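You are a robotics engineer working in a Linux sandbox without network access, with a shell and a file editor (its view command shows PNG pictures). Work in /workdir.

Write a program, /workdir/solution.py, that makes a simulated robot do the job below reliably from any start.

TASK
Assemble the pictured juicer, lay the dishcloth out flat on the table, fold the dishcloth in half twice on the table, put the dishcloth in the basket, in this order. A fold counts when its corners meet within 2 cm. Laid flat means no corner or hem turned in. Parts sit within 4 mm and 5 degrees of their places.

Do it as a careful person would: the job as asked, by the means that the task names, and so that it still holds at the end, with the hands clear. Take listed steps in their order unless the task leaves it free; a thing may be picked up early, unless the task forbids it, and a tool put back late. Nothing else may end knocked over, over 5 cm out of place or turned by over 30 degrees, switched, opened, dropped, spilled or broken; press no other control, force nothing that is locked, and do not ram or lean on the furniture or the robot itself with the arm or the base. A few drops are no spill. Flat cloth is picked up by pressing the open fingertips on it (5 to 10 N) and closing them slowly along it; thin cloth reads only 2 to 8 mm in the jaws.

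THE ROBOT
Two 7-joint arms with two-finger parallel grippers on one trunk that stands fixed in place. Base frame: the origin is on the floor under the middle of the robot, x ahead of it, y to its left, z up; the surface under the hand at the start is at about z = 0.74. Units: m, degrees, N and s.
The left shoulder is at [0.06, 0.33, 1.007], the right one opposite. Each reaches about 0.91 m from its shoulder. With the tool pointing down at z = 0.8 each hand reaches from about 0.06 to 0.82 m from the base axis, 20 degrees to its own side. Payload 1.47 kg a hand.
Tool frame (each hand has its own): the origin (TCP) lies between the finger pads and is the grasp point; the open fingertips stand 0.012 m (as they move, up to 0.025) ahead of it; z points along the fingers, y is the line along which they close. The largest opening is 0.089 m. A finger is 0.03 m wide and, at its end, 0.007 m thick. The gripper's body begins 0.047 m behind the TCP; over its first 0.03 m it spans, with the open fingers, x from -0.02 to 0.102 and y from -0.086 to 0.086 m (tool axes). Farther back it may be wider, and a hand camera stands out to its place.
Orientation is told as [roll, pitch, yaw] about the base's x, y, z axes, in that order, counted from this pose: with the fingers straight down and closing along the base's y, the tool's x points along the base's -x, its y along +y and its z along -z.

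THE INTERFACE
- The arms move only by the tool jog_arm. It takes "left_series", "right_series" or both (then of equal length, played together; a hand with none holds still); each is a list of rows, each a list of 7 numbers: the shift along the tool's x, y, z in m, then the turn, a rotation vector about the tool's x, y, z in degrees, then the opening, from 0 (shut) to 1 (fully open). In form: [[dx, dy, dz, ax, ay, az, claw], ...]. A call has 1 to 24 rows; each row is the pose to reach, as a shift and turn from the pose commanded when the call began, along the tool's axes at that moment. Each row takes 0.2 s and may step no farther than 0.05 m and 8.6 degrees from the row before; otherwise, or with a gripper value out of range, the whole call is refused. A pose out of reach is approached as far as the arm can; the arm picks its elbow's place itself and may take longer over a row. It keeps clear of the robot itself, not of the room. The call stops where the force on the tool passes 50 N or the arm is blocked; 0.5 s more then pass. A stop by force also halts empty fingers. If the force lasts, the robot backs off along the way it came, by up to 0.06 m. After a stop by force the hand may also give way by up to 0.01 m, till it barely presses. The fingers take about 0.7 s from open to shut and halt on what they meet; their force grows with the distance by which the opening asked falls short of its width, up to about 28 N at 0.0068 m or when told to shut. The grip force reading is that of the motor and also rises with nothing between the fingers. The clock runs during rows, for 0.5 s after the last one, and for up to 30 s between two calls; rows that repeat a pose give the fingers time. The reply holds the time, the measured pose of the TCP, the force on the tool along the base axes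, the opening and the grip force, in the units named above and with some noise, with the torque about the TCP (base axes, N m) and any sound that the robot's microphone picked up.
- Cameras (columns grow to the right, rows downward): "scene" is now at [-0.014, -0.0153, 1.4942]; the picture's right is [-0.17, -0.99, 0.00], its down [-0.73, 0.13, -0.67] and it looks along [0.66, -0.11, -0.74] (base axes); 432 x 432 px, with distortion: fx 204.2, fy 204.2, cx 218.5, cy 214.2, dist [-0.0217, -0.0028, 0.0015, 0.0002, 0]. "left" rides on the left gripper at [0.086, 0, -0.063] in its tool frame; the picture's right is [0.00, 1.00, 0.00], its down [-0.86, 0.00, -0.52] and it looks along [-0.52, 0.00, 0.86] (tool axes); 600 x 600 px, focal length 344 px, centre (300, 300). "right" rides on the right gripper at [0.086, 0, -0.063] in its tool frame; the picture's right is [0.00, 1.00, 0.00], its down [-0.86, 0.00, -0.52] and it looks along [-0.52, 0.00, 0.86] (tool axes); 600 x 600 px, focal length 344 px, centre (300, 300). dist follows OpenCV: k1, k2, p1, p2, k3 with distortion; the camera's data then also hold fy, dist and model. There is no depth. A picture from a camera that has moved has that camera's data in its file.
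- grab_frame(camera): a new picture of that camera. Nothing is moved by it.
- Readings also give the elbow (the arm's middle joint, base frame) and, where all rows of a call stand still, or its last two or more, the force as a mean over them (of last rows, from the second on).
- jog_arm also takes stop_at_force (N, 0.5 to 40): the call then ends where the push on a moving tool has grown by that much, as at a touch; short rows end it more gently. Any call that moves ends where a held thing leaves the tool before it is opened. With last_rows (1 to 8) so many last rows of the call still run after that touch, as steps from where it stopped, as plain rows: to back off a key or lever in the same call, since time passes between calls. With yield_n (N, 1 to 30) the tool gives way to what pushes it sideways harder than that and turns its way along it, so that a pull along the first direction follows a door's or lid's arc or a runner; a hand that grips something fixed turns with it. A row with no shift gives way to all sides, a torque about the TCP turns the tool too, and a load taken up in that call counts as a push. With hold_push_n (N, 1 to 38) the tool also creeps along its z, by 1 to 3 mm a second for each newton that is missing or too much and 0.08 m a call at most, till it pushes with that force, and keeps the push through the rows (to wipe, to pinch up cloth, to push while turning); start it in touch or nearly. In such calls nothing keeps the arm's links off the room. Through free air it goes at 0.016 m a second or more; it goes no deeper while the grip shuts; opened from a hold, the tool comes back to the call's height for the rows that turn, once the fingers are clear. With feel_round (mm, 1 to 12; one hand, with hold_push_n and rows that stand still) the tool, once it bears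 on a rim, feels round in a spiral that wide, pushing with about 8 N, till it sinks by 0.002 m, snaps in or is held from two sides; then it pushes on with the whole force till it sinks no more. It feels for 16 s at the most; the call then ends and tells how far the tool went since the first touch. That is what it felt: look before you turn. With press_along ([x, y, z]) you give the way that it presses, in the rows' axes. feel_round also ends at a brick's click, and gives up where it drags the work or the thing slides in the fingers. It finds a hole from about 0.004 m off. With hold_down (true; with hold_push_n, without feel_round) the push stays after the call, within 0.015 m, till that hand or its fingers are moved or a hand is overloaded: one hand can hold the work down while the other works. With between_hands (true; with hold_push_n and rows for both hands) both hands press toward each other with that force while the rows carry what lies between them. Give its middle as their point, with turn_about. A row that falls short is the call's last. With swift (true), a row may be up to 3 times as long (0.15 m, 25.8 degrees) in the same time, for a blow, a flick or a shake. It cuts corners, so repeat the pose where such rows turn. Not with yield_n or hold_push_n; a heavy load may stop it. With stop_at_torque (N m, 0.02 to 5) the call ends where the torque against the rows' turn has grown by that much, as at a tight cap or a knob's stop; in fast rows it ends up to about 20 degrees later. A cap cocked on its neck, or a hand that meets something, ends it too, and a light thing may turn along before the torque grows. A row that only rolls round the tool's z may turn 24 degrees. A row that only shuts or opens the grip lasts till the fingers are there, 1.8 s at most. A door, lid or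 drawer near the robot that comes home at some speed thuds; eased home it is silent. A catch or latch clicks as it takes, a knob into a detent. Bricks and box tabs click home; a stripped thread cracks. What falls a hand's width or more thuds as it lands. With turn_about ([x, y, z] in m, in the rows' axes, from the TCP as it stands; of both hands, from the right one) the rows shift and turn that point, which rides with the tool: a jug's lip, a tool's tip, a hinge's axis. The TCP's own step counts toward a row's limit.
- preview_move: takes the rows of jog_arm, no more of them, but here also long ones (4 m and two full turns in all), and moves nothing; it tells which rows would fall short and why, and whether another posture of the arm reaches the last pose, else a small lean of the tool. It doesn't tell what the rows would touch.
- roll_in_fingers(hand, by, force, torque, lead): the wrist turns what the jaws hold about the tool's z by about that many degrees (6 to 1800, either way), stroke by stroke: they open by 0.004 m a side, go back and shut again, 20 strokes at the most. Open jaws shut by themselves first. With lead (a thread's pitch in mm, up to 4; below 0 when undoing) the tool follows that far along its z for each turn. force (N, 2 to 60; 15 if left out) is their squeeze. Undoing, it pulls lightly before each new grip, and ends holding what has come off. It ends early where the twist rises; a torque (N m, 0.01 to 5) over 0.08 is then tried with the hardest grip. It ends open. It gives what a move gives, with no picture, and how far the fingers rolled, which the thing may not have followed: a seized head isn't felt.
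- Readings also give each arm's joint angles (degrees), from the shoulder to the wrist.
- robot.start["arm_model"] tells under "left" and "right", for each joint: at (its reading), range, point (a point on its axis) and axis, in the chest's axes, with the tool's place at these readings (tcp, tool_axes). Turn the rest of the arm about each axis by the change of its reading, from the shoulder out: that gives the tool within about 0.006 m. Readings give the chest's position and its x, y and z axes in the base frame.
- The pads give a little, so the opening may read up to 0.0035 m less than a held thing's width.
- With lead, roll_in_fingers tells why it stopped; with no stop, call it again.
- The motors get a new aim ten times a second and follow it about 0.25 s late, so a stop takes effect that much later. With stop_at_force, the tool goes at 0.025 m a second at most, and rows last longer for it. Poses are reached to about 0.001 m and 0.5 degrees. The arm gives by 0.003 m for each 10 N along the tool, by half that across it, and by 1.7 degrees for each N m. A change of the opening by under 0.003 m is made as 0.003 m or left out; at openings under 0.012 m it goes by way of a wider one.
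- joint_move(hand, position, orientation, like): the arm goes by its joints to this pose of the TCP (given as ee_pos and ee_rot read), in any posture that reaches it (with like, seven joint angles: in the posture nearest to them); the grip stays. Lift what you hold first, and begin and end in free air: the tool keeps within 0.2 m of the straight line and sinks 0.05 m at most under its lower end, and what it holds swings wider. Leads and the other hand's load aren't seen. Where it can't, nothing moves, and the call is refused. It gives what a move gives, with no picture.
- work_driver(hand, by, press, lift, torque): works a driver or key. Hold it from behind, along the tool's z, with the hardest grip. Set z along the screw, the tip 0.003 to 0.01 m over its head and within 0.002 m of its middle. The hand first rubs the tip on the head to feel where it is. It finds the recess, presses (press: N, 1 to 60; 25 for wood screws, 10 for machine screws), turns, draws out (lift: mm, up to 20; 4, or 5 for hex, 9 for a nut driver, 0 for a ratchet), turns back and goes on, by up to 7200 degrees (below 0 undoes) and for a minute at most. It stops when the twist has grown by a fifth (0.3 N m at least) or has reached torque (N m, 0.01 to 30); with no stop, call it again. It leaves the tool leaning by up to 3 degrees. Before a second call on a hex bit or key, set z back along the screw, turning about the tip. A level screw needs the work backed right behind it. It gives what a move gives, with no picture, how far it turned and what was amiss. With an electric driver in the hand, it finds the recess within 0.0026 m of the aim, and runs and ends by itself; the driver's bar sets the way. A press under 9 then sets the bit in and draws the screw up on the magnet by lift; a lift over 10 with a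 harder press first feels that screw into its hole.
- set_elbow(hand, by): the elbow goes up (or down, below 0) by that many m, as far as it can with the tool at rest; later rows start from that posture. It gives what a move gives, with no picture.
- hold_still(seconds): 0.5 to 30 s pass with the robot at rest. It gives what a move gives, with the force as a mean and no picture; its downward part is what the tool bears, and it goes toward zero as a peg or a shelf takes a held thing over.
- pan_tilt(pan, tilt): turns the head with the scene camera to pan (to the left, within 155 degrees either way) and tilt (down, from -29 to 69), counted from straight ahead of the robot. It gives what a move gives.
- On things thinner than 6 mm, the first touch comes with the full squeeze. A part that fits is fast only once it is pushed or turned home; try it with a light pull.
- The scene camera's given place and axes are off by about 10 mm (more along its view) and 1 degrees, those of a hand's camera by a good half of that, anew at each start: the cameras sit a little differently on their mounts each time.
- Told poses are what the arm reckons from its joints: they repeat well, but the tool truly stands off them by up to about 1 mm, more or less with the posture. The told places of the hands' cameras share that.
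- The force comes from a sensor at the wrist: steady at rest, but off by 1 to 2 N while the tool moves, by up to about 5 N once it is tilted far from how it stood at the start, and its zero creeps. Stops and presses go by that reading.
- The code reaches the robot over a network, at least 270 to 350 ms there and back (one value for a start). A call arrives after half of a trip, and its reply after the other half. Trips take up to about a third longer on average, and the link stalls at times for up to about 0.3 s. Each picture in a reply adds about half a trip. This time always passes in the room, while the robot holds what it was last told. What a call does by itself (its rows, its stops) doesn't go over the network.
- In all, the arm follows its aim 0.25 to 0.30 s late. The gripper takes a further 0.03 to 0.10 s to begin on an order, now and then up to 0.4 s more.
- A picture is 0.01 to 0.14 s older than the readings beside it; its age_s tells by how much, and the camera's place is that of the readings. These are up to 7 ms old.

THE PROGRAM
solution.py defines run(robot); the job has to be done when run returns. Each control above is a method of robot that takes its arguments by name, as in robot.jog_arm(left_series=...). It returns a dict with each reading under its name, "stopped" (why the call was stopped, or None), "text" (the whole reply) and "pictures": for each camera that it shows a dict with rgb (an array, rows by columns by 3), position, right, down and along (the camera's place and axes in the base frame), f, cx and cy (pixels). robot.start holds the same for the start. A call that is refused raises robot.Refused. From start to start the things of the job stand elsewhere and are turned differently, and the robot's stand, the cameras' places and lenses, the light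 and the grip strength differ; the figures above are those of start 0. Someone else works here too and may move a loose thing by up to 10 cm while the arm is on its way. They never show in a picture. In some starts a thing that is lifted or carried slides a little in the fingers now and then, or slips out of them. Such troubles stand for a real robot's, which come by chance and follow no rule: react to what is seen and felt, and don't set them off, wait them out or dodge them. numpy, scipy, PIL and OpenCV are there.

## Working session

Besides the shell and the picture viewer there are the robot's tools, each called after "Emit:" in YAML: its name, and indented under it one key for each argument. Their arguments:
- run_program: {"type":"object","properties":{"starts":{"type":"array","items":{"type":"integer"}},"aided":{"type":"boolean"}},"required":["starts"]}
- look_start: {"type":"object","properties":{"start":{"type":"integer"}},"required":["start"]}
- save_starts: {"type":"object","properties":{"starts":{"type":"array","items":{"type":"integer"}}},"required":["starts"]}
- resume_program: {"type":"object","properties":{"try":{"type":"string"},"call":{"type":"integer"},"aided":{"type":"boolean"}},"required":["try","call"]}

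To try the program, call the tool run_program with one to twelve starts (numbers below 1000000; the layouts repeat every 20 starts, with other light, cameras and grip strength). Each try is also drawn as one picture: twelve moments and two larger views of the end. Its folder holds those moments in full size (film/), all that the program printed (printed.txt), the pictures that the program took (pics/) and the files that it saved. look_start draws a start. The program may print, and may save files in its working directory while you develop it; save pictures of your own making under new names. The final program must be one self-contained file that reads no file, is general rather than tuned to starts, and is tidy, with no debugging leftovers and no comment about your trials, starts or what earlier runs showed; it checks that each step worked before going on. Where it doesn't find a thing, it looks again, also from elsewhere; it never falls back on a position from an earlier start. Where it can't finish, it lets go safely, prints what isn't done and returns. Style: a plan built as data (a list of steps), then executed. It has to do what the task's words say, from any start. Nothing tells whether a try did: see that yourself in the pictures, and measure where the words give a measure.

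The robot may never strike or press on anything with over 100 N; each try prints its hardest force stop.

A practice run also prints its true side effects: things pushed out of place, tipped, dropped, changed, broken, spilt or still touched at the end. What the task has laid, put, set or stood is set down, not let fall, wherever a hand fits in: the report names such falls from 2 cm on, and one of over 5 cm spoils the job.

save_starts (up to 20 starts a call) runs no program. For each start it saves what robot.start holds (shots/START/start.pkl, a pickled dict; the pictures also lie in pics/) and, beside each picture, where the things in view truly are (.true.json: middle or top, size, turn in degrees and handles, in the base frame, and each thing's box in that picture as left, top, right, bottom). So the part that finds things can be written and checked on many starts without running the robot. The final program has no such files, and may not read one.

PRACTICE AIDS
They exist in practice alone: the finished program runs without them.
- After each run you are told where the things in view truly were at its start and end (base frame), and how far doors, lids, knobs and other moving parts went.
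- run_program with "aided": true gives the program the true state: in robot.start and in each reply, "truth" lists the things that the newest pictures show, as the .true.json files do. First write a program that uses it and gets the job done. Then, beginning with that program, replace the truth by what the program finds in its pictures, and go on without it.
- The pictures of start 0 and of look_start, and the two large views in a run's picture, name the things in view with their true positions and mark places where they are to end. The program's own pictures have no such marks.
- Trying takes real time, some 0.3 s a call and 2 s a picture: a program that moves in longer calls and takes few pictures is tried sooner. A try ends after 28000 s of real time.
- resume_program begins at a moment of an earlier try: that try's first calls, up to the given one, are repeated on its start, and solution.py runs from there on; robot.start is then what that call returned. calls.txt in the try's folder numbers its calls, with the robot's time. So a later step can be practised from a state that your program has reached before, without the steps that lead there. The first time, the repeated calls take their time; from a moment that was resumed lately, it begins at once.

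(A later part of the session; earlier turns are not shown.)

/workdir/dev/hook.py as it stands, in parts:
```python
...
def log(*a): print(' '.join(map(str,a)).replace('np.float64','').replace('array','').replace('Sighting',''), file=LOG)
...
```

Emit:
run_program:
  starts: [160,161,164,166,167,169,170,172,175,176,177,179]
  aided: true

```text
start 160: the program ran to its end; ended at 1682 s after 732 calls; force stops 0; side effects: none; picture: runs/062_start160/film.png
truly, at the start (base frame, m): juicer stand middle [0.383, -0.042, 0.754], turned -106.0 degrees; juice cup middle [0.483, 0.335, 0.781], turned 10.0 degrees; pip strainer middle [0.307, 0.33, 0.757], turned -90.0 degrees; pulp sieve middle [0.546, 0.028, 0.753], turned 111.0 degrees; lemon cone middle [0.37, 0.21, 0.771], turned -90.0 degrees; dust dome middle [0.487, 0.19, 0.778], turned -90.0 degrees; lime cone middle [0.31, 0.162, 0.761], turned -90.0 degrees; dome grip middle [0.275, 0.226, 0.755], turned -90.0 degrees; dishcloth middle [0.365, -0.425, 0.756], its own corners [[0.492, -0.39, 0.741], [0.434, -0.548, 0.741], [0.263, -0.408, 0.741], [0.329, -0.265, 0.741]], 42% lying open; table top [0.585, 0.165, 0.74], turned 90.0 degrees; linen tray top [0.771, -0.402, 0.745], turned -116.0 degrees; draining tray middle [0.395, 0.262, 0.746], turned -90.0 degrees; leaflet middle [0.715, 0.02, 0.873], turned -90.0 degrees; basket middle [0.771, -0.402, 0.76], turned -116.0 degrees
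truly, at the end (base frame, m): juicer stand middle [0.383, -0.042, 0.754], turned -106.0 degrees; juice cup middle [0.396, -0.029, 0.793], turned 47.0 degrees; pip strainer middle [0.382, -0.042, 0.832], turned -43.0 degrees; pulp sieve middle [0.381, -0.043, 0.836], turned 47.0 degrees; lemon cone middle [0.381, -0.042, 0.85], turned 108.0 degrees; dust dome middle [0.382, -0.042, 0.869], turned -27.0 degrees; dome grip middle [0.382, -0.042, 0.902], turned -12.0 degrees; dishcloth middle [0.458, -0.535, 0.744], its own corners [[0.56, -0.47, 0.772], [0.537, -0.464, 0.741], [0.538, -0.464, 0.743], [0.54, -0.481, 0.743]], 27% lying open; table top [0.585, 0.165, 0.74], turned 90.0 degrees; linen tray top [0.74, -0.406, 0.745], turned -117.0 degrees; basket middle [0.74, -0.406, 0.76], turned -117.0 degrees
could not put the dishcloth in the basket: forced redo
could not lay the dishcloth out flat: the right hand has not got hold of the dishcloth
could not lay the dishcloth out flat: the right hand has not got hold of the dishcloth
could not fold the dishcloth again: the corners of the second fold do not meet
not done: lay the dishcloth out flat; fold the dishcloth once; turn the dishcloth to the table's edge; fold the dishcloth again; put the dishcloth in the basket; slide the basket back; take the hands clear

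start 161: the program ran to its end; ended at 475 s after 219 calls; force stops 0; side effects: none; picture: runs/062_start161/film.png
truly, at the start (base frame, m): juicer stand middle [0.458, 0.15, 0.754], turned 21.0 degrees; juice cup middle [0.63, 0.48, 0.781], turned 11.0 degrees; pip strainer middle [0.454, 0.47, 0.757], turned -89.0 degrees; pulp sieve middle [0.651, 0.135, 0.753], turned 15.0 degrees; lemon cone middle [0.52, 0.352, 0.771], turned -89.0 degrees; dust dome middle [0.637, 0.335, 0.778], turned -89.0 degrees; lime cone middle [0.461, 0.302, 0.761], turned -89.0 degrees; dome grip middle [0.425, 0.366, 0.755], turned -89.0 degrees; dishcloth middle [0.515, -0.263, 0.755], its own corners [[0.676, -0.249, 0.741], [0.618, -0.372, 0.741], [0.367, -0.291, 0.741], [0.464, -0.093, 0.741]], 44% lying open; table top [0.735, 0.315, 0.74], turned 90.0 degrees; linen tray top [0.839, -0.284, 0.745], turned -103.0 degrees; draining tray middle [0.544, 0.404, 0.746], turned -89.0 degrees
truly, at the end (base frame, m): juicer stand middle [0.457, 0.149, 0.754], turned 21.0 degrees; juice cup middle [0.458, 0.132, 0.793], turned -86.0 degrees; pip strainer middle [0.455, 0.15, 0.832], turned 178.0 degrees; pulp sieve middle [0.454, 0.151, 0.836], turned 92.0 degrees; lemon cone middle [0.52, 0.352, 0.771], turned -89.0 degrees; dust dome middle [0.637, 0.335, 0.778], turned -89.0 degrees; lime cone middle [0.461, 0.302, 0.761], turned -89.0 degrees; dome grip middle [0.425, 0.366, 0.755], turned -89.0 degrees; dishcloth middle [0.515, -0.263, 0.755], its own corners [[0.676, -0.249, 0.741], [0.618, -0.372, 0.741], [0.367, -0.291, 0.741], [0.464, -0.093, 0.741]], 44% lying open; table top [0.735, 0.315, 0.74], turned 90.0 degrees; linen tray top [0.839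, -0.284, 0.745], turned -103.0 degrees; draining tray middle [0.544, 0.404, 0.746], turned -89.0 degrees; leaflet middle [0.855, 0.208, 0.873], turned -98.0 degrees
could not fit the lime cone: the lime cone does not sit in its place
could not fit the lime cone: the lime cone does not sit in its place
could not fit the lime cone: the lime cone does not sit in its place
could not fit the lime cone: the lime cone does not sit in its place
not done: fit the lime cone; fit the lemon cone; fit the dome; fit the grip; find the dishcloth and the basket; lay the dishcloth out flat; fold the dishcloth once; turn the dishcloth to the table's edge; fold the dishcloth again; put the dishcloth in the basket; slide the basket back; take the hands clear

start 164: the program ran to its end; ended at 1516 s after 644 calls; force stops 0; side effects: none; picture: runs/062_start164/film.png
truly, at the start (base frame, m): juicer stand middle [0.409, 0.132, 0.754], turned -135.0 degrees; juice cup middle [0.533, 0.485, 0.781], turned 10.0 degrees; pip strainer middle [0.357, 0.48, 0.757], turned -90.0 degrees; pulp sieve middle [0.586, 0.166, 0.753], turned 167.0 degrees; lemon cone middle [0.42, 0.36, 0.771], turned -90.0 degrees; dust dome middle [0.537, 0.34, 0.778], turned -90.0 degrees; lime cone middle [0.36, 0.312, 0.761], turned -90.0 degrees; dome grip middle [0.325, 0.376, 0.755], turned -90.0 degrees; dishcloth middle [0.435, -0.23, 0.756], its own corners [[0.542, -0.156, 0.741], [0.561, -0.325, 0.741], [0.343, -0.262, 0.741], [0.327, -0.099, 0.741]], 42% lying open; table top [0.635, 0.315, 0.74], turned 90.0 degrees; linen tray top [0.765, -0.295, 0.745], turned -77.0 degrees; draining tray middle [0.445, 0.412, 0.746], turned -90.0 degrees; leaflet middle [0.767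, 0.165, 0.873], turned -88.0 degrees
truly, at the end (base frame, m): juicer stand middle [0.409, 0.131, 0.754], turned -135.0 degrees; juice cup middle [0.41, 0.114, 0.793], turned -88.0 degrees; pip strainer middle [0.41, 0.132, 0.832], turned 151.0 degrees; pulp sieve middle [0.41, 0.131, 0.836], turned 90.0 degrees; lemon cone middle [0.41, 0.132, 0.85], turned 46.0 degrees; dust dome middle [0.409, 0.132, 0.869], turned -179.0 degrees; dome grip middle [0.409, 0.132, 0.902], turned 166.0 degrees; dishcloth middle [0.765, -0.29, 0.749], its own corners [[0.676, -0.216, 0.749], [0.676, -0.218, 0.746], [0.675, -0.215, 0.748], [0.695, -0.224, 0.749]], 26% lying open; table top [0.635, 0.315, 0.74], turned 90.0 degrees; linen tray top [0.768, -0.295, 0.745], turned -78.0 degrees; draining tray middle [0.445, 0.412, 0.746], turned -90.0 degrees
could not put the dishcloth in the basket: forced redo
done

start 166: the program ran to its end; ended at 1745 s after 727 calls; force stops 0; side effects: none; picture: runs/062_start166/film.png
truly, at the start (base frame, m): juicer stand middle [0.442, -0.045, 0.754], turned -112.0 degrees; juice cup middle [0.583, 0.335, 0.781], turned 10.0 degrees; pip strainer middle [0.407, 0.33, 0.757], turned -90.0 degrees; pulp sieve middle [0.615, -0.029, 0.753], turned -109.0 degrees; lemon cone middle [0.47, 0.21, 0.771], turned -90.0 degrees; dust dome middle [0.587, 0.19, 0.778], turned -90.0 degrees; lime cone middle [0.41, 0.162, 0.761], turned -90.0 degrees; dome grip middle [0.375, 0.226, 0.755], turned -90.0 degrees; dishcloth middle [0.471, -0.455, 0.75], its own corners [[0.592, -0.414, 0.741], [0.554, -0.567, 0.741], [0.348, -0.469, 0.741], [0.396, -0.295, 0.741]], 45% lying open; table top [0.685, 0.165, 0.74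], turned 90.0 degrees; linen tray top [0.85, -0.393, 0.745], turned -72.0 degrees; draining tray middle [0.495, 0.262, 0.746], turned -90.0 degrees; leaflet middle [0.809, 0.028, 0.873], turned -86.0 degrees; basket middle [0.85, -0.393, 0.76], turned -72.0 degrees
truly, at the end (base frame, m): juicer stand middle [0.442, -0.045, 0.754], turned -112.0 degrees; juice cup middle [0.444, -0.062, 0.793], turned -89.0 degrees; pip strainer middle [0.444, -0.044, 0.832], turned 180.0 degrees; pulp sieve middle [0.446, -0.044, 0.836], turned -89.0 degrees; lemon cone middle [0.445, -0.044, 0.85], turned -29.0 degrees; dust dome middle [0.444, -0.044, 0.869], turned -168.0 degrees; dome grip middle [0.444, -0.044, 0.902], turned -164.0 degrees; dishcloth middle [0.846, -0.388, 0.749], its own corners [[0.754, -0.32, 0.761], [0.75, -0.319, 0.746], [0.748, -0.324, 0.746], [0.749, -0.337, 0.753]], 27% lying open; table top [0.685, 0.165, 0.74], turned 90.0 degrees; linen tray top [0.85, -0.392, 0.745], turned -72.0 degrees
could not put the dishcloth in the basket: forced redo
done

start 167: the program ran to its end; ended at 2047 s after 869 calls; force stops 0; side effects: none; picture: runs/062_start167/film.png
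truly, at the start (base frame, m): juicer stand middle [0.309, -0.029, 0.754], turned -41.0 degrees; juice cup middle [0.483, 0.335, 0.781], turned 10.0 degrees; pip strainer middle [0.285, 0.326, 0.757], turned -76.0 degrees; pulp sieve middle [0.484, 0.0, 0.753], turned 141.0 degrees; lemon cone middle [0.37, 0.21, 0.771], turned -90.0 degrees; dust dome middle [0.487, 0.19, 0.778], turned -90.0 degrees; lime cone middle [0.31, 0.162, 0.761], turned -90.0 degrees; dome grip middle [0.275, 0.226, 0.755], turned -90.0 degrees; dishcloth middle [0.393, -0.446, 0.753], its own corners [[0.54, -0.395, 0.741], [0.481, -0.569, 0.741], [0.271, -0.444, 0.741], [0.318, -0.287, 0.741]], 44% lying open; table top [0.585, 0.165, 0.74], turned 90.0 degrees; linen tray top [0.698, -0.414, 0.745], turned -78.0 degrees; draining tray middle [0.395, 0.262, 0.746], turned -90.0 degrees; leaflet middle [0.705, 0.111, 0.873], turned -94.0 degrees
truly, at the end (base frame, m): juicer stand middle [0.309, -0.029, 0.754], turned -41.0 degrees; juice cup middle [0.31, -0.048, 0.793], turned -89.0 degrees; pip strainer middle [0.311, -0.03, 0.832], turned -168.0 degrees; pulp sieve middle [0.312, -0.03, 0.836], turned 88.0 degrees; lemon cone middle [0.312, -0.031, 0.85], turned -25.0 degrees; dust dome middle [0.312, -0.029, 0.869], turned -164.0 degrees; dome grip middle [0.312, -0.029, 0.902], turned -164.0 degrees; dishcloth middle [0.396, -0.352, 0.742], its own corners [[0.536, -0.149, 0.741], [0.534, -0.539, 0.743], [0.25, -0.549, 0.745], [0.263, -0.172, 0.741]], 97% lying open; table top [0.585, 0.165, 0.74], turned 90.0 degrees; linen tray top [0.727, -0.413, 0.745], turned -100.0 degrees
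could not put the dishcloth in the basket: forced redo
could not lay the dishcloth out flat: the dishcloth does not lie flat
could not lay the dishcloth out flat: the dishcloth does not lie flat
could not lay the dishcloth out flat: the dishcloth does not lie flat
not done: lay the dishcloth out flat; fold the dishcloth once; turn the dishcloth to the table's edge; fold the dishcloth again; put the dishcloth in the basket; slide the basket back; take the hands clear

start 169: the program ran to its end; ended at 2055 s after 890 calls; force stops 0; side effects: none; picture: runs/062_start169/film.png
truly, at the start (base frame, m): juicer stand middle [0.295, 0.149, 0.754], turned 10.0 degrees; juice cup middle [0.473, 0.539, 0.781], turned 5.0 degrees; pip strainer middle [0.298, 0.548, 0.757], turned -95.0 degrees; pulp sieve middle [0.498, 0.202, 0.753], turned -2.0 degrees; lemon cone middle [0.35, 0.423, 0.771], turned -95.0 degrees; dust dome middle [0.465, 0.394, 0.778], turned -95.0 degrees; lime cone middle [0.286, 0.381, 0.761], turned -95.0 degrees; dome grip middle [0.257, 0.447, 0.755], turned -95.0 degrees; dishcloth middle [0.376, -0.181, 0.755], its own corners [[0.505, -0.173, 0.741], [0.451, -0.309, 0.741], [0.264, -0.155, 0.741], [0.333, -0.008, 0.741]], 42% lying open; table top [0.585, 0.365, 0.74], turned 90.0 degrees; linen tray top [0.695, -0.234, 0.745], turned -62.0 degrees; leaflet middle [0.713, 0.235, 0.873], turned -91.0 degrees; draining tray middle [0.38, 0.473, 0.746], turned -95.0 degrees; basket middle [0.695, -0.234, 0.76], turned -62.0 degrees
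truly, at the end (base frame, m): juicer stand middle [0.295, 0.149, 0.754], turned 10.0 degrees; juice cup middle [0.295, 0.132, 0.793], turned -89.0 degrees; pip strainer middle [0.294, 0.15, 0.832], turned 130.0 degrees; pulp sieve middle [0.295, 0.15, 0.836], turned -90.0 degrees; lemon cone middle [0.295, 0.15, 0.85], turned 42.0 degrees; dust dome middle [0.294, 0.148, 0.869], turned 161.0 degrees; dome grip middle [0.294, 0.148, 0.902], turned 142.0 degrees; dishcloth middle [0.695, -0.23, 0.749], its own corners [[0.591, -0.179, 0.75], [0.591, -0.177, 0.753], [0.591, -0.18, 0.754], [0.591, -0.186, 0.746]], 27% lying open; table top [0.585, 0.365, 0.74], turned 90.0 degrees; linen tray top [0.697, -0.233, 0.745], turned -63.0 degrees; draining tray middle [0.38, 0.473, 0.746], turned -95.0 degrees
could not put the dishcloth in the basket: forced redo
done

start 170: the program ran to its end; ended at 1500 s after 616 calls; force stops 0; side effects: none; picture: runs/062_start170/film.png
truly, at the start (base frame, m): juicer stand middle [0.317, 0.143, 0.754], turned -122.0 degrees; juice cup middle [0.472, 0.489, 0.781], turned 10.0 degrees; pip strainer middle [0.296, 0.484, 0.757], turned -90.0 degrees; pulp sieve middle [0.497, 0.158, 0.753], turned -147.0 degrees; lemon cone middle [0.359, 0.364, 0.771], turned -90.0 degrees; dust dome middle [0.476, 0.343, 0.778], turned -90.0 degrees; lime cone middle [0.298, 0.316, 0.761], turned -90.0 degrees; dome grip middle [0.264, 0.381, 0.755], turned -90.0 degrees; dishcloth middle [0.398, -0.238, 0.756], its own corners [[0.558, -0.217, 0.741], [0.507, -0.345, 0.741], [0.287, -0.23, 0.741], [0.334, -0.073, 0.741]], 43% lying open; table top [0.585, 0.315, 0.74], turned 90.0 degrees; linen tray top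 [0.768, -0.276, 0.745], turned -101.0 degrees; draining tray middle [0.384, 0.416, 0.746], turned -90.0 degrees; leaflet middle [0.718, 0.115, 0.873], turned -88.0 degrees; basket middle [0.768, -0.276, 0.76], turned -101.0 degrees
truly, at the end (base frame, m): juicer stand middle [0.317, 0.142, 0.754], turned -122.0 degrees; juice cup middle [0.322, 0.124, 0.793], turned -78.0 degrees; pip strainer middle [0.319, 0.141, 0.832], turned 173.0 degrees; pulp sieve middle [0.318, 0.141, 0.836], turned -65.0 degrees; lemon cone middle [0.319, 0.14, 0.85], turned 47.0 degrees; dust dome middle [0.319, 0.14, 0.869], turned 178.0 degrees; dome grip middle [0.319, 0.14, 0.902], turned 167.0 degrees; dishcloth middle [0.769, -0.268, 0.749], its own corners [[0.717, -0.164, 0.757], [0.717, -0.169, 0.746], [0.717, -0.162, 0.747], [0.72, -0.159, 0.748]], 27% lying open; table top [0.585, 0.315, 0.74], turned 90.0 degrees; linen tray top [0.771, -0.276, 0.745], turned -102.0 degrees; draining tray middle [0.384, 0.416, 0.746], turned -90.0 degrees
could not put the dishcloth in the basket: forced redo
done

start 172: the program ran to its end; ended at 2157 s after 930 calls; force stops 0; side effects: none; picture: runs/062_start172/film.png
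truly, at the start (base frame, m): juicer stand middle [0.337, -0.003, 0.754], turned -83.0 degrees; juice cup middle [0.523, 0.33, 0.781], turned 10.0 degrees; pip strainer middle [0.347, 0.324, 0.757], turned -90.0 degrees; pulp sieve middle [0.51, 0.025, 0.753], turned 112.0 degrees; lemon cone middle [0.411, 0.204, 0.771], turned -90.0 degrees; dust dome middle [0.528, 0.185, 0.778], turned -90.0 degrees; lime cone middle [0.351, 0.156, 0.761], turned -90.0 degrees; dome grip middle [0.315, 0.219, 0.755], turned -90.0 degrees; dishcloth middle [0.414, -0.378, 0.75], its own corners [[0.549, -0.38, 0.741], [0.46, -0.517, 0.741], [0.3, -0.353, 0.741], [0.391, -0.206, 0.741]], 44% lying open; table top [0.635, 0.165, 0.74], turned 90.0 degrees; linen tray top [0.819, -0.398, 0.745], turned -94.0 degrees; draining tray middle [0.435, 0.256, 0.746], turned -90.0 degrees; leaflet middle [0.761, 0.007, 0.873], turned -94.0 degrees
truly, at the end (base frame, m): juicer stand middle [0.337, -0.003, 0.754], turned -83.0 degrees; juice cup middle [0.337, -0.019, 0.793], turned -86.0 degrees; pip strainer middle [0.336, -0.001, 0.832], turned -179.0 degrees; pulp sieve middle [0.336, 0.001, 0.836], turned -89.0 degrees; lemon cone middle [0.336, 0.0, 0.85], turned 169.0 degrees; dust dome middle [0.337, -0.001, 0.869], turned -172.0 degrees; dome grip middle [0.337, -0.001, 0.902], turned -156.0 degrees; dishcloth middle [0.392, -0.327, 0.742], its own corners [[0.534, -0.53, 0.741], [0.538, -0.146, 0.765], [0.25, -0.13, 0.749], [0.26, -0.499, 0.741]], 99% lying open; table top [0.635, 0.165, 0.74], turned 90.0 degrees; linen tray top [0.773, -0.396, 0.745], turned -99.0 degrees
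could not put the dishcloth in the basket: the right hand is held up at the table's edge
could not put the dishcloth in the basket: forced redo
could not lay the dishcloth out flat: the dishcloth does not lie flat
could not lay the dishcloth out flat: the dishcloth does not lie flat
not done: lay the dishcloth out flat; fold the dishcloth once; turn the dishcloth to the table's edge; fold the dishcloth again; put the dishcloth in the basket; slide the basket back; take the hands clear

start 175: the program ran to its end; ended at 1537 s after 645 calls; force stops 0; side effects: none; picture: runs/062_start175/film.png
truly, at the start (base frame, m): juicer stand middle [0.445, 0.125, 0.754], turned 157.0 degrees; juice cup middle [0.583, 0.485, 0.781], turned 10.0 degrees; pip strainer middle [0.407, 0.48, 0.757], turned -90.0 degrees; pulp sieve middle [0.608, 0.151, 0.753], turned 68.0 degrees; lemon cone middle [0.47, 0.36, 0.771], turned -90.0 degrees; dust dome middle [0.587, 0.34, 0.778], turned -90.0 degrees; lime cone middle [0.41, 0.312, 0.761], turned -90.0 degrees; dome grip middle [0.375, 0.376, 0.755], turned -90.0 degrees; dishcloth middle [0.496, -0.279, 0.757], its own corners [[0.625, -0.249, 0.741], [0.574, -0.412, 0.741], [0.396, -0.264, 0.743], [0.439, -0.12, 0.741]], 39% lying open; table top [0.685, 0.315, 0.74], turned 90.0 degrees; linen tray top [0.882, -0.249, 0.745], turned -74.0 degrees; draining tray middle [0.495, 0.412, 0.746], turned -90.0 degrees; leaflet middle [0.819, 0.159, 0.873], turned -87.0 degrees
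truly, at the end (base frame, m): juicer stand middle [0.445, 0.125, 0.754], turned 157.0 degrees; juice cup middle [0.445, 0.106, 0.793], turned -89.0 degrees; pip strainer middle [0.445, 0.124, 0.832], turned 151.0 degrees; pulp sieve middle [0.445, 0.124, 0.836], turned -90.0 degrees; lemon cone middle [0.445, 0.124, 0.85], turned 46.0 degrees; dust dome middle [0.445, 0.123, 0.869], turned -179.0 degrees; dome grip middle [0.445, 0.123, 0.902], turned 166.0 degrees; dishcloth middle [0.875, -0.243, 0.749], its own corners [[0.78, -0.179, 0.763], [0.779, -0.181, 0.748], [0.776, -0.178, 0.75], [0.803, -0.187, 0.749]], 27% lying open; table top [0.685, 0.315, 0.74], turned 90.0 degrees; linen tray top [0.88, -0.249, 0.745], turned -72.0 degrees; draining tray middle [0.495, 0.412, 0.746], turned -90.0 degrees
could not put the dishcloth in the basket: forced redo
could not lay the dishcloth out flat: the right hand has not got hold of the dishcloth
done

start 176: the program ran to its end; ended at 2017 s after 903 calls; force stops 0; side effects: none; picture: runs/062_start176/film.png
truly, at the start (base frame, m): juicer stand middle [0.491, 0.149, 0.754], turned -65.0 degrees; juice cup middle [0.602, 0.498, 0.781], turned 83.0 degrees; pip strainer middle [0.458, 0.508, 0.757], turned 8.0 degrees; pulp sieve middle [0.663, 0.124, 0.753], turned -31.0 degrees; lemon cone middle [0.517, 0.365, 0.771], turned -92.0 degrees; dust dome middle [0.634, 0.34, 0.778], turned -92.0 degrees; lime cone middle [0.456, 0.319, 0.761], turned -92.0 degrees; dome grip middle [0.423, 0.384, 0.755], turned -92.0 degrees; dishcloth middle [0.53, -0.285, 0.754], its own corners [[0.666, -0.261, 0.741], [0.625, -0.404, 0.741], [0.438, -0.269, 0.745], [0.462, -0.117, 0.741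]], 41% lying open; table top [0.735, 0.315, 0.74], turned 90.0 degrees; linen tray top [0.838, -0.242, 0.745], turned -81.0 degrees; draining tray middle [0.544, 0.416, 0.746], turned -92.0 degrees
truly, at the end (base frame, m): juicer stand middle [0.492, 0.148, 0.754], turned -65.0 degrees; juice cup middle [0.492, 0.129, 0.793], turned -90.0 degrees; pip strainer middle [0.493, 0.146, 0.832], turned -112.0 degrees; pulp sieve middle [0.494, 0.146, 0.836], turned -90.0 degrees; lemon cone middle [0.493, 0.146, 0.85], turned -24.0 degrees; dust dome middle [0.493, 0.146, 0.869], turned 178.0 degrees; dome grip middle [0.493, 0.145, 0.902], turned 164.0 degrees; dishcloth middle [0.492, -0.247, 0.741], its own corners [[0.633, -0.447, 0.741], [0.642, -0.06, 0.744], [0.346, -0.05, 0.741], [0.341, -0.426, 0.741]], 100% lying open; table top [0.735, 0.315, 0.74], turned 90.0 degrees; linen tray top [0.873, -0.24, 0.745], turned -99.0 degrees
could not put the dishcloth in the basket: forced redo
could not lay the dishcloth out flat: the dishcloth does not lie flat
could not lay the dishcloth out flat: the dishcloth does not lie flat
could not lay the dishcloth out flat: the dishcloth does not lie flat
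not done: lay the dishcloth out flat; fold the dishcloth once; turn the dishcloth to the table's edge; fold the dishcloth again; put the dishcloth in the basket; slide the basket back; take the hands clear

start 177: the program ran to its end; ended at 2092 s after 881 calls; force stops 0; side effects: none; picture: runs/062_start177/film.png
truly, at the start (base frame, m): juicer stand middle [0.384, 0.125, 0.754], turned 45.0 degrees; juice cup middle [0.514, 0.482, 0.781], turned 7.0 degrees; pip strainer middle [0.338, 0.485, 0.757], turned -93.0 degrees; pulp sieve middle [0.588, 0.129, 0.753], turned -86.0 degrees; lemon cone middle [0.395, 0.362, 0.771], turned -93.0 degrees; dust dome middle [0.511, 0.337, 0.778], turned -93.0 degrees; lime cone middle [0.333, 0.317, 0.761], turned -93.0 degrees; dome grip middle [0.301, 0.383, 0.755], turned -93.0 degrees; dishcloth middle [0.438, -0.283, 0.753], its own corners [[0.568, -0.22, 0.741], [0.539, -0.374, 0.741], [0.32, -0.308, 0.749], [0.337, -0.145, 0.741]], 42% lying open; table top [0.635, 0.315, 0.74], turned 90.0 degrees; linen tray top [0.811, -0.25, 0.745], turned -94.0 degrees; draining tray middle [0.423, 0.413, 0.746], turned -93.0 degrees; leaflet middle [0.758, 0.159, 0.873], turned -91.0 degrees
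truly, at the end (base frame, m): juicer stand middle [0.384, 0.125, 0.754], turned 45.0 degrees; juice cup middle [0.385, 0.107, 0.793], turned -88.0 degrees; pip strainer middle [0.385, 0.124, 0.832], turned 150.0 degrees; pulp sieve middle [0.384, 0.125, 0.836], turned -87.0 degrees; lemon cone middle [0.385, 0.125, 0.85], turned 45.0 degrees; dust dome middle [0.385, 0.124, 0.869], turned 180.0 degrees; dome grip middle [0.385, 0.124, 0.902], turned 165.0 degrees; dishcloth middle [0.813, -0.255, 0.749], its own corners [[0.741, -0.158, 0.748], [0.741, -0.162, 0.747], [0.745, -0.161, 0.746], [0.75, -0.167, 0.751]], 26% lying open; table top [0.635, 0.315, 0.74], turned 90.0 degrees; linen tray top [0.814, -0.249, 0.745], turned -93.0 degrees; draining tray middle [0.423, 0.413, 0.746], turned -93.0 degrees
could not put the dishcloth in the basket: forced redo
done

start 179: the program ran to its end; ended at 1986 s after 821 calls; force stops 0; side effects: none; picture: runs/062_start179/film.png
truly, at the start (base frame, m): juicer stand middle [0.413, 0.077, 0.754], turned -124.0 degrees; juice cup middle [0.533, 0.435, 0.781], turned 10.0 degrees; pip strainer middle [0.357, 0.43, 0.757], turned -90.0 degrees; pulp sieve middle [0.576, 0.105, 0.753], turned 104.0 degrees; lemon cone middle [0.42, 0.31, 0.771], turned -90.0 degrees; dust dome middle [0.537, 0.29, 0.778], turned -90.0 degrees; lime cone middle [0.36, 0.262, 0.761], turned -90.0 degrees; dome grip middle [0.325, 0.326, 0.755], turned -90.0 degrees; dishcloth middle [0.445, -0.348, 0.752], its own corners [[0.573, -0.275, 0.741], [0.535, -0.451, 0.741], [0.328, -0.372, 0.741], [0.359, -0.2, 0.741]], 45% lying open; table top [0.635, 0.265, 0.74], turned 90.0 degrees; linen tray top [0.683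, -0.265, 0.745], turned -93.0 degrees; draining tray middle [0.445, 0.362, 0.746], turned -90.0 degrees; leaflet middle [0.765, 0.131, 0.873], turned -87.0 degrees; basket middle [0.683, -0.265, 0.76], turned -93.0 degrees
truly, at the end (base frame, m): juicer stand middle [0.413, 0.077, 0.754], turned -124.0 degrees; juice cup middle [0.414, 0.058, 0.793], turned -89.0 degrees; pip strainer middle [0.414, 0.075, 0.832], turned 166.0 degrees; pulp sieve middle [0.413, 0.075, 0.836], turned 91.0 degrees; lemon cone middle [0.414, 0.074, 0.85], turned 46.0 degrees; dust dome middle [0.415, 0.074, 0.869], turned -179.0 degrees; dome grip middle [0.415, 0.074, 0.902], turned -179.0 degrees; dishcloth middle [0.398, -0.246, 0.742], its own corners [[0.544, -0.44, 0.743], [0.526, -0.071, 0.741], [0.252, -0.057, 0.741], [0.255, -0.442, 0.751]], 100% lying open; table top [0.635, 0.265, 0.74], turned 90.0 degrees; linen tray top [0.805, -0.302, 0.745], turned -132.0 degrees; draining tray middle [0.445, 0.362, 0.746], turned -90.0 degrees
could not put the dishcloth in the basket: forced redo
could not lay the dishcloth out flat: the right hand has not got hold of the dishcloth
could not lay the dishcloth out flat: the dishcloth does not lie flat
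could not lay the dishcloth out flat: the dishcloth does not lie flat
not done: lay the dishcloth out flat; fold the dishcloth once; turn the dishcloth to the table's edge; fold the dishcloth again; put the dishcloth in the basket; slide the basket back; take the hands clear
```

```bash
cd /workdir; awk '/===== lime/{p=1} p' runs/062_start161/log.txt | head -30 | cut -c1-230; cat dev/seq.py; python3 dev/seq.py 62
```

```text
===== lime cone
  #84 192.0 jog_a 5  l [0.418, 0.306, 0.8703] [-0.4, 31.1, 175.9] F[0.2, -0.6, -0.1] w0.0887   
  #85 pic left
locate lime cone (foot=([0.46 , 0.304, 0.744]), score=1.1632781028747559, tilt=(0.0, 0.0)) (([0.461, 0.302, 0.744]), 0, -89.0)
  #86 196.8 jog_a 16  l [0.4594, 0.3047, 0.8635] [-0.3, 0.2, -119.9] F[-0.1, 0.0, 0.1] w0.0887   
  #87 pic left
take (foot=([0.4595, 0.3041, 0.744 ]), score=0.801168289905713, tilt=(0.0, 0.0)) (foot=([0.4565, 0.299 , 0.744 ]), score=0.6151394010897838, tilt=(0.0, 0.0)) (([0.461, 0.302, 0.744]), 0, -89.0)
RETRY (([0.461, 0.302, 0.744]), 0, -89.0)
  #88 201.9 jog_a 18  l [0.4156, 0.1688, 0.9407] [-0.1, 30.8, 155.6] F[-0.2, -0.4, -0.1] w0.0887   
  #89 pic left
locate sieve (foot=([0.4533, 0.1524, 0.823 ]), score=0.8056387901306152, tilt=(0.0, 0.0)) (([0.454, 0.151, 0.823]), 0, 92.0)
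  #90 204.4 jog_a 5  l [0.419, 0.3069, 0.87] [-0.3, 31.0, 176.1] F[-0.4, -0.4, 0.1] w0.0887   
  #91 pic left
locate lime cone (foot=([0.459 , 0.3036, 0.744 ]), score=1.1529672145843506, tilt=(0.0, 0.0)) (([0.461, 0.302, 0.744]), 0, -89.0)
  #92 209.2 jog_a 16  l [0.4593, 0.3046, 0.8637] [-0.4, 0.0, -120.0] F[0.4, -0.5, 0.2] w0.0887   
  #93 pic left
take (foot=([0.4594, 0.304 , 0.744 ]), score=0.80144311458296, tilt=(0.0, 0.0)) (foot=([0.4562, 0.2994, 0.744 ]), score=0.6294602320683086, tilt=(0.0, 0.0)) (([0.461, 0.302, 0.744]), 0, -89.0)
RETRY (([0.461, 0.302, 0.744]), 0, -89.0)
  #94 214.2 jog_a 18  l [0.4157, 0.1688, 0.9409] [-0.2, 30.8, 155.4] F[-0.1, -0.5, -0.2] w0.0887   
  #95 pic left
locate sieve (foot=([0.4521, 0.1527, 0.823 ]), score=0.8047813773155212, tilt=(0.0, 0.0)) (([0.454, 0.151, 0.823]), 0, 92.0)
  #96 217.0 jog_a 5  l [0.4181, 0.3069, 0.8697] [-0.3, 31.0, 176.3] F[-0.1, -0.4, 0.1] w0.0887   
  #97 pic left
locate lime cone (foot=([0.4604, 0.3035, 0.744 ]), score=1.1465051174163818, tilt=(0.0, 0.0)) (([0.461, 0.302, 0.744]), 0, -89.0)
  #98 221.8 jog_a 16  l [0.4601, 0.3044, 0.8639] [-0.4, 0.1, -120.0] F[-0.1, 0.1, -0.1] w0.0887   
  #99 pic left
take (foot=([0.4596, 0.304 , 0.744 ]), score=0.7997108830631262, tilt=(0.0, 0.0)) (foot=([0.4566, 0.2994, 0.744 ]), score=0.6431860121072073, tilt=(0.0, 0.0)) (([0.461, 0.302, 0.744]), 0, -89.0)
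RETRY (([0.461, 0.302, 0.744]), 0, -89.0)
  #100 226.8 jog_a 18  l [0.4159, 0.1686, 0.9403] [-0.2, 30.8, 155.5] F[-0.2, -0.3, -0.1] w0.0887   
  #101 pic left
import sys,re,glob,numpy as np
for run in sys.argv[1:]:
  for d in sorted(glob.glob(f'/workdir/runs/{int(run):03d}_start*')):
    try: L=open(d+'/log.txt').read().split('\n')
    except: continue
    out=[]
    for l in L:
        if l.startswith('look') and 'area' in l:
            a=float(re.search(r'area ([\d.]+)',l)[1])/.1164; out.append(f'{a:.2f}')
        elif l.startswith('side'): out.append('S'+('L' if l.strip().endswith('True') else ''))
        elif l.startswith('far') and l.strip().endswith('True)'): out.append('F')
        elif l.startswith(('draw','iron','SLIP')): out.append(l.split()[0])
        elif l.startswith('ridge'): out.append('| fold'); break
    if out: print(run,d.split('start')[1].ljust(4),' '.join(out))
62 160  0.40 S 0.91 F 1.00 | fold
62 164  0.40 S 0.97 F 0.99 | fold
62 166  0.43 S 0.80 F 0.96 F 0.99 | fold
62 167  0.43 S 0.91 SL 0.99 iron 0.99 F 0.97 F 0.99 iron 0.99 F 1.00 iron 1.01 | fold
62 169  0.41 S 0.97 F 1.01 | fold
62 170  0.42 S 0.95 F 1.00 | fold
62 172  0.43 S 0.95 F 1.00 | fold
62 175  0.37 S 0.88 F 0.99 | fold
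62 176  0.40 S 0.89 F 1.00 iron 1.01 F 1.01 | fold
62 177  0.41 S 0.56 S 0.94 F 0.99 F 0.99 F 1.00 | fold
62 179  0.43 S 0.70 SL 0.94 F 1.00 | fold
```

```bash
cd /workdir; grep -E "^(true_up|locate|take|sits|held)" runs/062_start161/log.txt | head -16 | sed -E 's/, tilt=\([^)]*\)//g; s/(score=0?\.?[0-9]\.?[0-9]{2})[0-9]*/\1/g' | cut -c1-200; python3 - <<'EOF'
import glob,re,pickle,numpy as np
np.set_printoptions(precision=1,suppress=True,linewidth=200)
for f in sorted(glob.glob('/workdir/runs/06[02]_start*/log.txt')):
    L=open(f).read().split('\n'); t=next(l for l in L if l.startswith('true_up'))
    ds=[];errs=[]
    for l in L:
        if l.startswith('take ('):
            v=[np.array(eval('['+x+']')) for x in re.findall(r'\[([^\]]*)\]',l)]
            ds.append(1000*np.linalg.norm(v[0]-v[1])); errs.append(1000*np.linalg.norm((v[0]-v[2])[:2]))
    nums=[np.array(x.split(),float)*1000 for x in re.findall(r'\[([^\]]*)\]',t)]
    print(f.split('/')[3],nums[0][2:],'res',round(abs(nums[1]).max(),1),'d',np.array(ds[:8]),'err',np.array(errs[:8]))
EOF
sed -i "s/elif l.startswith('ridge'): out.append('| fold'); break/elif l.startswith('STEP fold the dishcloth once'): out.append('|FOLD')\n        elif l.startswith('TROUBLE'): out.append('!'+l[8:30].replace(' ','_'))/" dev/seq.py; python3 dev/seq.py 62 | sed -E 's/^(62 [0-9]+ ).*forced_redo/\1/'
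```

```text
true_up [ 0.0002 -0.0012 -0.0012 -0.0003] [-0.0002 -0.0002 -0.0002  0.0003  0.0004 -0.      0.      0.     -0.0002 -0.0001]
locate stand (foot=([0.455, 0.149, 0.74 ]), score=1.26) (([0.458, 0.15 , 0.74 ]), 0, 21.0)
locate cup (foot=([0.609 , 0.4745, 0.744 ]), score=0.974) (([0.6123, 0.4766, 0.744 ]), 0, 11.0)
take (foot=([0.6092, 0.4744, 0.744 ]), score=0.697) (foot=([0.61  , 0.4738, 0.744 ]), score=0.507) (([0.6123, 0.4766, 0.744 ]), 0, 11.0)
held (foot=([0.6092, 0.4744, 0.744 ]), score=0.697) (([0.6094, 0.4763, 0.744 ]), 0, 12.0)
sits (foot=([0.454 , 0.1503, 0.756 ]), score=0.859) (([0.4567, 0.151 , 0.756 ]), 0, -89.0)
locate strainer (foot=([0.452, 0.468, 0.744]), score=0.941) (([0.454, 0.47 , 0.744]), 0, -89.0)
take (foot=([0.4517, 0.4684, 0.744 ]), score=0.616) (foot=([0.449 , 0.4716, 0.744 ]), score=0.525) (([0.454, 0.47 , 0.744]), 0, -89.0)
locate cup (foot=([0.4545, 0.1508, 0.756 ]), score=0.949) (([0.4567, 0.151 , 0.756 ]), 0, -89.0)
locate strainer (foot=([0.4522, 0.4689, 0.744 ]), score=0.933) (([0.454, 0.47 , 0.744]), 0, -89.0)
take (foot=([0.4518, 0.468 , 0.744 ]), score=0.602) (foot=([0.4516, 0.4707, 0.744 ]), score=0.504) (([0.454, 0.47 , 0.744]), 0, -89.0)
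held (foot=([0.4519, 0.4677, 0.744 ]), score=0.602) (([0.454, 0.47 , 0.744]), 0, -89.0)
sits (foot=([0.4518, 0.149 , 0.819 ]), score=0.572) (([0.455, 0.149, 0.819]), 0, 177.0)
locate sieve (foot=([0.6475, 0.133 , 0.74  ]), score=0.849) (([0.651, 0.135, 0.74 ]), 0, 15.0)
take (foot=([0.6482, 0.1329, 0.74  ]), score=0.724) (foot=([0.65 , 0.131, 0.74 ]), score=0.652) (([0.651, 0.135, 0.74 ]), 0, 15.0)
held (foot=([0.6482, 0.1329, 0.74  ]), score=0.724) (([0.651, 0.135, 0.74 ]), 0, 14.0)
060_start140 [-0.4 -0. ] res 0.1 d [0.4 0.4 0.4 0.8 0.5 0.9 0.4] err [0.7 1.1 0.6 0.8 1.  0.9 0.9]
060_start143 [-0.2  0. ] res 0.1 d [0.2 0.3 0.5 1.2 0.1 0.8 0.2] err [1.4 1.  0.9 1.  0.8 0.7 0.9]
060_start145 [ 0.1 -0. ] res 0.1 d [0.4 0.5 0.6 1.1 1.4 1.2 0.5] err [2.1 1.5 1.5 1.5 1.4 1.1 1.5]
060_start146 [ 0.7 -0.8] res 0.2 d [0.4 1.4 0.7 0.4 1.1 0.3 0.7 0.2] err [1.5 1.  1.  1.2 1.3 1.3 1.6 1.3]
060_start147 [ 0.3 -0.2] res 0.1 d [0.5 0.5 0.1 0.2 0.2 0.2 0.9 1. ] err [1.5 1.3 1.1 1.2 1.1 1.2 1.2 0.7]
060_start150 [-0.1 -0.1] res 0.2 d [0.5 0.1 0.1 0.6 0.8 1.6 1.  0.3] err [1.8 1.6 1.5 1.8 2.2 1.8 1.4 1.5]
060_start151 [ 0.3 -0.2] res 0.1 d [0.8 0.4 0.2 0.9 0.9 0.7 1. ] err [1.6 0.6 0.9 0.4 0.6 0.9 1.1]
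060_start152 [-0.2  0.2] res 0.1 d [0.2 0.8 0.4 1.1 0.9 0.5 0.7 0.6] err [1.  1.  1.2 1.  1.2 1.1 1.1 0.1]
060_start154 [-0.1 -0.2] res 0.2 d [0.6 0.3 0.2 1.3 0.5 0.7 0.4 0.4] err [1.3 0.9 1.6 0.9 1.  1.4 1.2 0.2]
060_start155 [ 0.4 -0.1] res 0.2 d [1.4 1.3 1.2 1.4 1.7 0.5 1.2 1. ] err [0.5 1.6 0.7 0.9 1.4 0.6 0.5 0.7]
060_start157 [0.1 0.1] res 0.1 d [0.4 0.4 0.4 0.  1.6 0.4 0.5 0.2] err [0.8 0.3 0.8 0.4 0.3 0.4 0.9 0.9]
060_start158 [-0.  -0.2] res 0.3 d [0.4 0.2 0.4 1.6 1.3 1.  0.8] err [0.9 1.7 0.8 1.1 0.8 1.1 0.5]
062_start160 [0.1 0.3] res 0.3 d [0.8 0.5 0.9 1.1 1.7 2.1 0.9 1.2] err [1.3 1.  0.9 1.1 0.7 0.6 0.5 0.8]
062_start161 [-1.2 -0.3] res 0.4 d [1.  4.2 2.7 2.6 5.9 5.6 5.5 5.5] err [3.8 2.8 3.  3.5 2.6 2.6 2.4 2.5]
062_start164 [-0.2  0.2] res 0.1 d [0.7 0.1 0.3 1.5 0.9 0.5 0.4] err [0.7 0.3 1.2 0.3 0.4 0.  0.3]
062_start166 [-0.6 -0.6] res 0.1 d [0.3 0.8 0.9 1.4 1.2 1.5 1.6 0.5] err [0.8 0.6 1.5 0.8 0.6 1.3 1.3 0.9]
062_start167 [ 0.1 -0.2] res 0.2 d [0.4 0.4 0.4 1.4 0.3 0.5 0.4 0.1] err [0.1 0.2 0.4 0.6 0.6 0.7 0.5 0.6]
062_start169 [-0.4 -0.2] res 0.1 d [0.3 0.4 0.3 0.7 0.9 0.4 0.2] err [1.1 1.8 0.8 0.9 1.  0.6 1.5]
062_start170 [-0.4 -0.1] res 0.3 d [0.4 0.1 0.3 0.8 0.9 1.9 0.7 0.4] err [0.9 0.5 1.3 0.3 0.5 0.9 0.6 1.1]
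062_start172 [-0.2 -0.6] res 0.2 d [0.6 0.5 1.5 1.  1.7 0.5 0.9 0.4] err [1.3 1.  1.6 1.9 1.2 1.4 1.2 1.5]
062_start175 [-0.   0.1] res 0.1 d [0.4 0.5 0.5 1.3 1.3 1.  0.3] err [1.  0.6 0.6 0.4 0.6 0.6 0.5]
062_start176 [-0.3 -0.3] res 0.1 d [0.4 1.1 0.6 1.3 0.2 1.6 0.4] err [0.5 1.2 0.8 1.6 0.9 0.7 0.9]
062_start177 [-0.6 -0.2] res 0.3 d [0.5 0.4 0.3 1.3 0.4 0.6 0.4] err [1.1 0.9 1.3 0.9 1.  0.2 0.3]
062_start179 [-0.2  0.1] res 0.0 d [0.7 0.4 0.2 1.  1.3 0.5 0.5] err [0.8 1.  0.5 0.8 0.7 0.4 0.5]
62 160  0.25 0.25 draw !the_right_hand_has_not 0.25 draw !the_right_hand_has_not 0.25 draw 0.25 SL SLIP 0.29 SL 0.50 S SLIP 0.49 draw 0.29 SL 0.94 F 0.87 F 1.00 iron 1.00 |FOLD 0.50 0.45 0.49 0.50 0.26 !the_corners_of_the_sec 0.26
62 161  !the_lime_cone_does_not !the_lime_cone_does_not !the_lime_cone_does_not !the_lime_cone_does_not
62 164  0.26 0.26 draw 0.12 0.16 S 0.30 0.29 S 0.48 SL 0.88 0.98 iron iron 0.99 |FOLD 0.49 0.44 0.50 0.25 0.25
62 166  0.26 0.26 draw 0.35 SL 0.73 S 0.70 SL 0.86 F 0.99 |FOLD 0.48 0.42 0.45 0.49 0.49 0.25 0.25
62 167  0.26 0.26 draw 0.33 S 0.47 SL 0.89 SL 0.90 S 0.81 SL 0.91 S 0.90 draw 0.31 SL 0.54 S 0.68 SL !the_dishcloth_does_not !the_dishcloth_does_not !the_dishcloth_does_not
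62 169  0.26 0.26 draw 0.18 draw 0.21 SL 0.39 draw 0.34 draw 0.38 SL 0.58 S 0.64 SL 0.68 SL SLIP 0.47 SL 0.60 SL 0.99 F 1.00 iron 1.00 F 1.00 |FOLD 0.51 0.45 0.50 0.50 0.25 0.25
62 170  0.26 0.26 draw 0.32 S 0.48 SL 0.91 F 1.00 |FOLD 0.51 0.44 0.49 0.50 0.25 0.25
62 172  0.26 0.26 draw 0.18 S SLIP 0.19 SL 0.15 SL 0.37 0.38 S 0.52 S 0.54 draw 0.48 SL 0.53 SL 0.97 F 0.97 F 0.97 F 1.00 iron 1.00 F 0.99 iron 0.99 F !the_dishcloth_does_not !the_dishcloth_does_not
62 175  0.25 0.25 draw !the_right_hand_has_not 0.25 draw 0.38 SL 0.67 SL 0.99 0.99 iron 0.99 |FOLD 0.49 0.45 0.50 0.51 0.25 0.25
62 176  0.26 0.26 draw 0.34 S 0.46 S 0.72 S 0.62 S 0.55 S 0.55 SL SLIP 0.49 S 0.62 SL 0.78 S 0.65 SL 0.92 F 0.81 SL !the_dishcloth_does_not !the_dishcloth_does_not !the_dishcloth_does_not
62 177  0.26 0.26 draw 0.44 SL 0.57 SL SLIP 0.55 SL 0.45 S 0.90 F 0.91 S 0.96 F 0.90 F 0.99 |FOLD 0.49 0.45 0.48 0.49 0.25 0.24
62 179  0.26 0.26 draw !the_right_hand_has_not 0.26 draw 0.18 SL 0.21 SL SLIP 0.21 SL 0.30 SL SLIP 0.28 draw 0.36 SL 0.55 SL 0.54 S 0.46 SL 0.56 S 0.78 F !the_dishcloth_does_not !the_dishcloth_does_not
```

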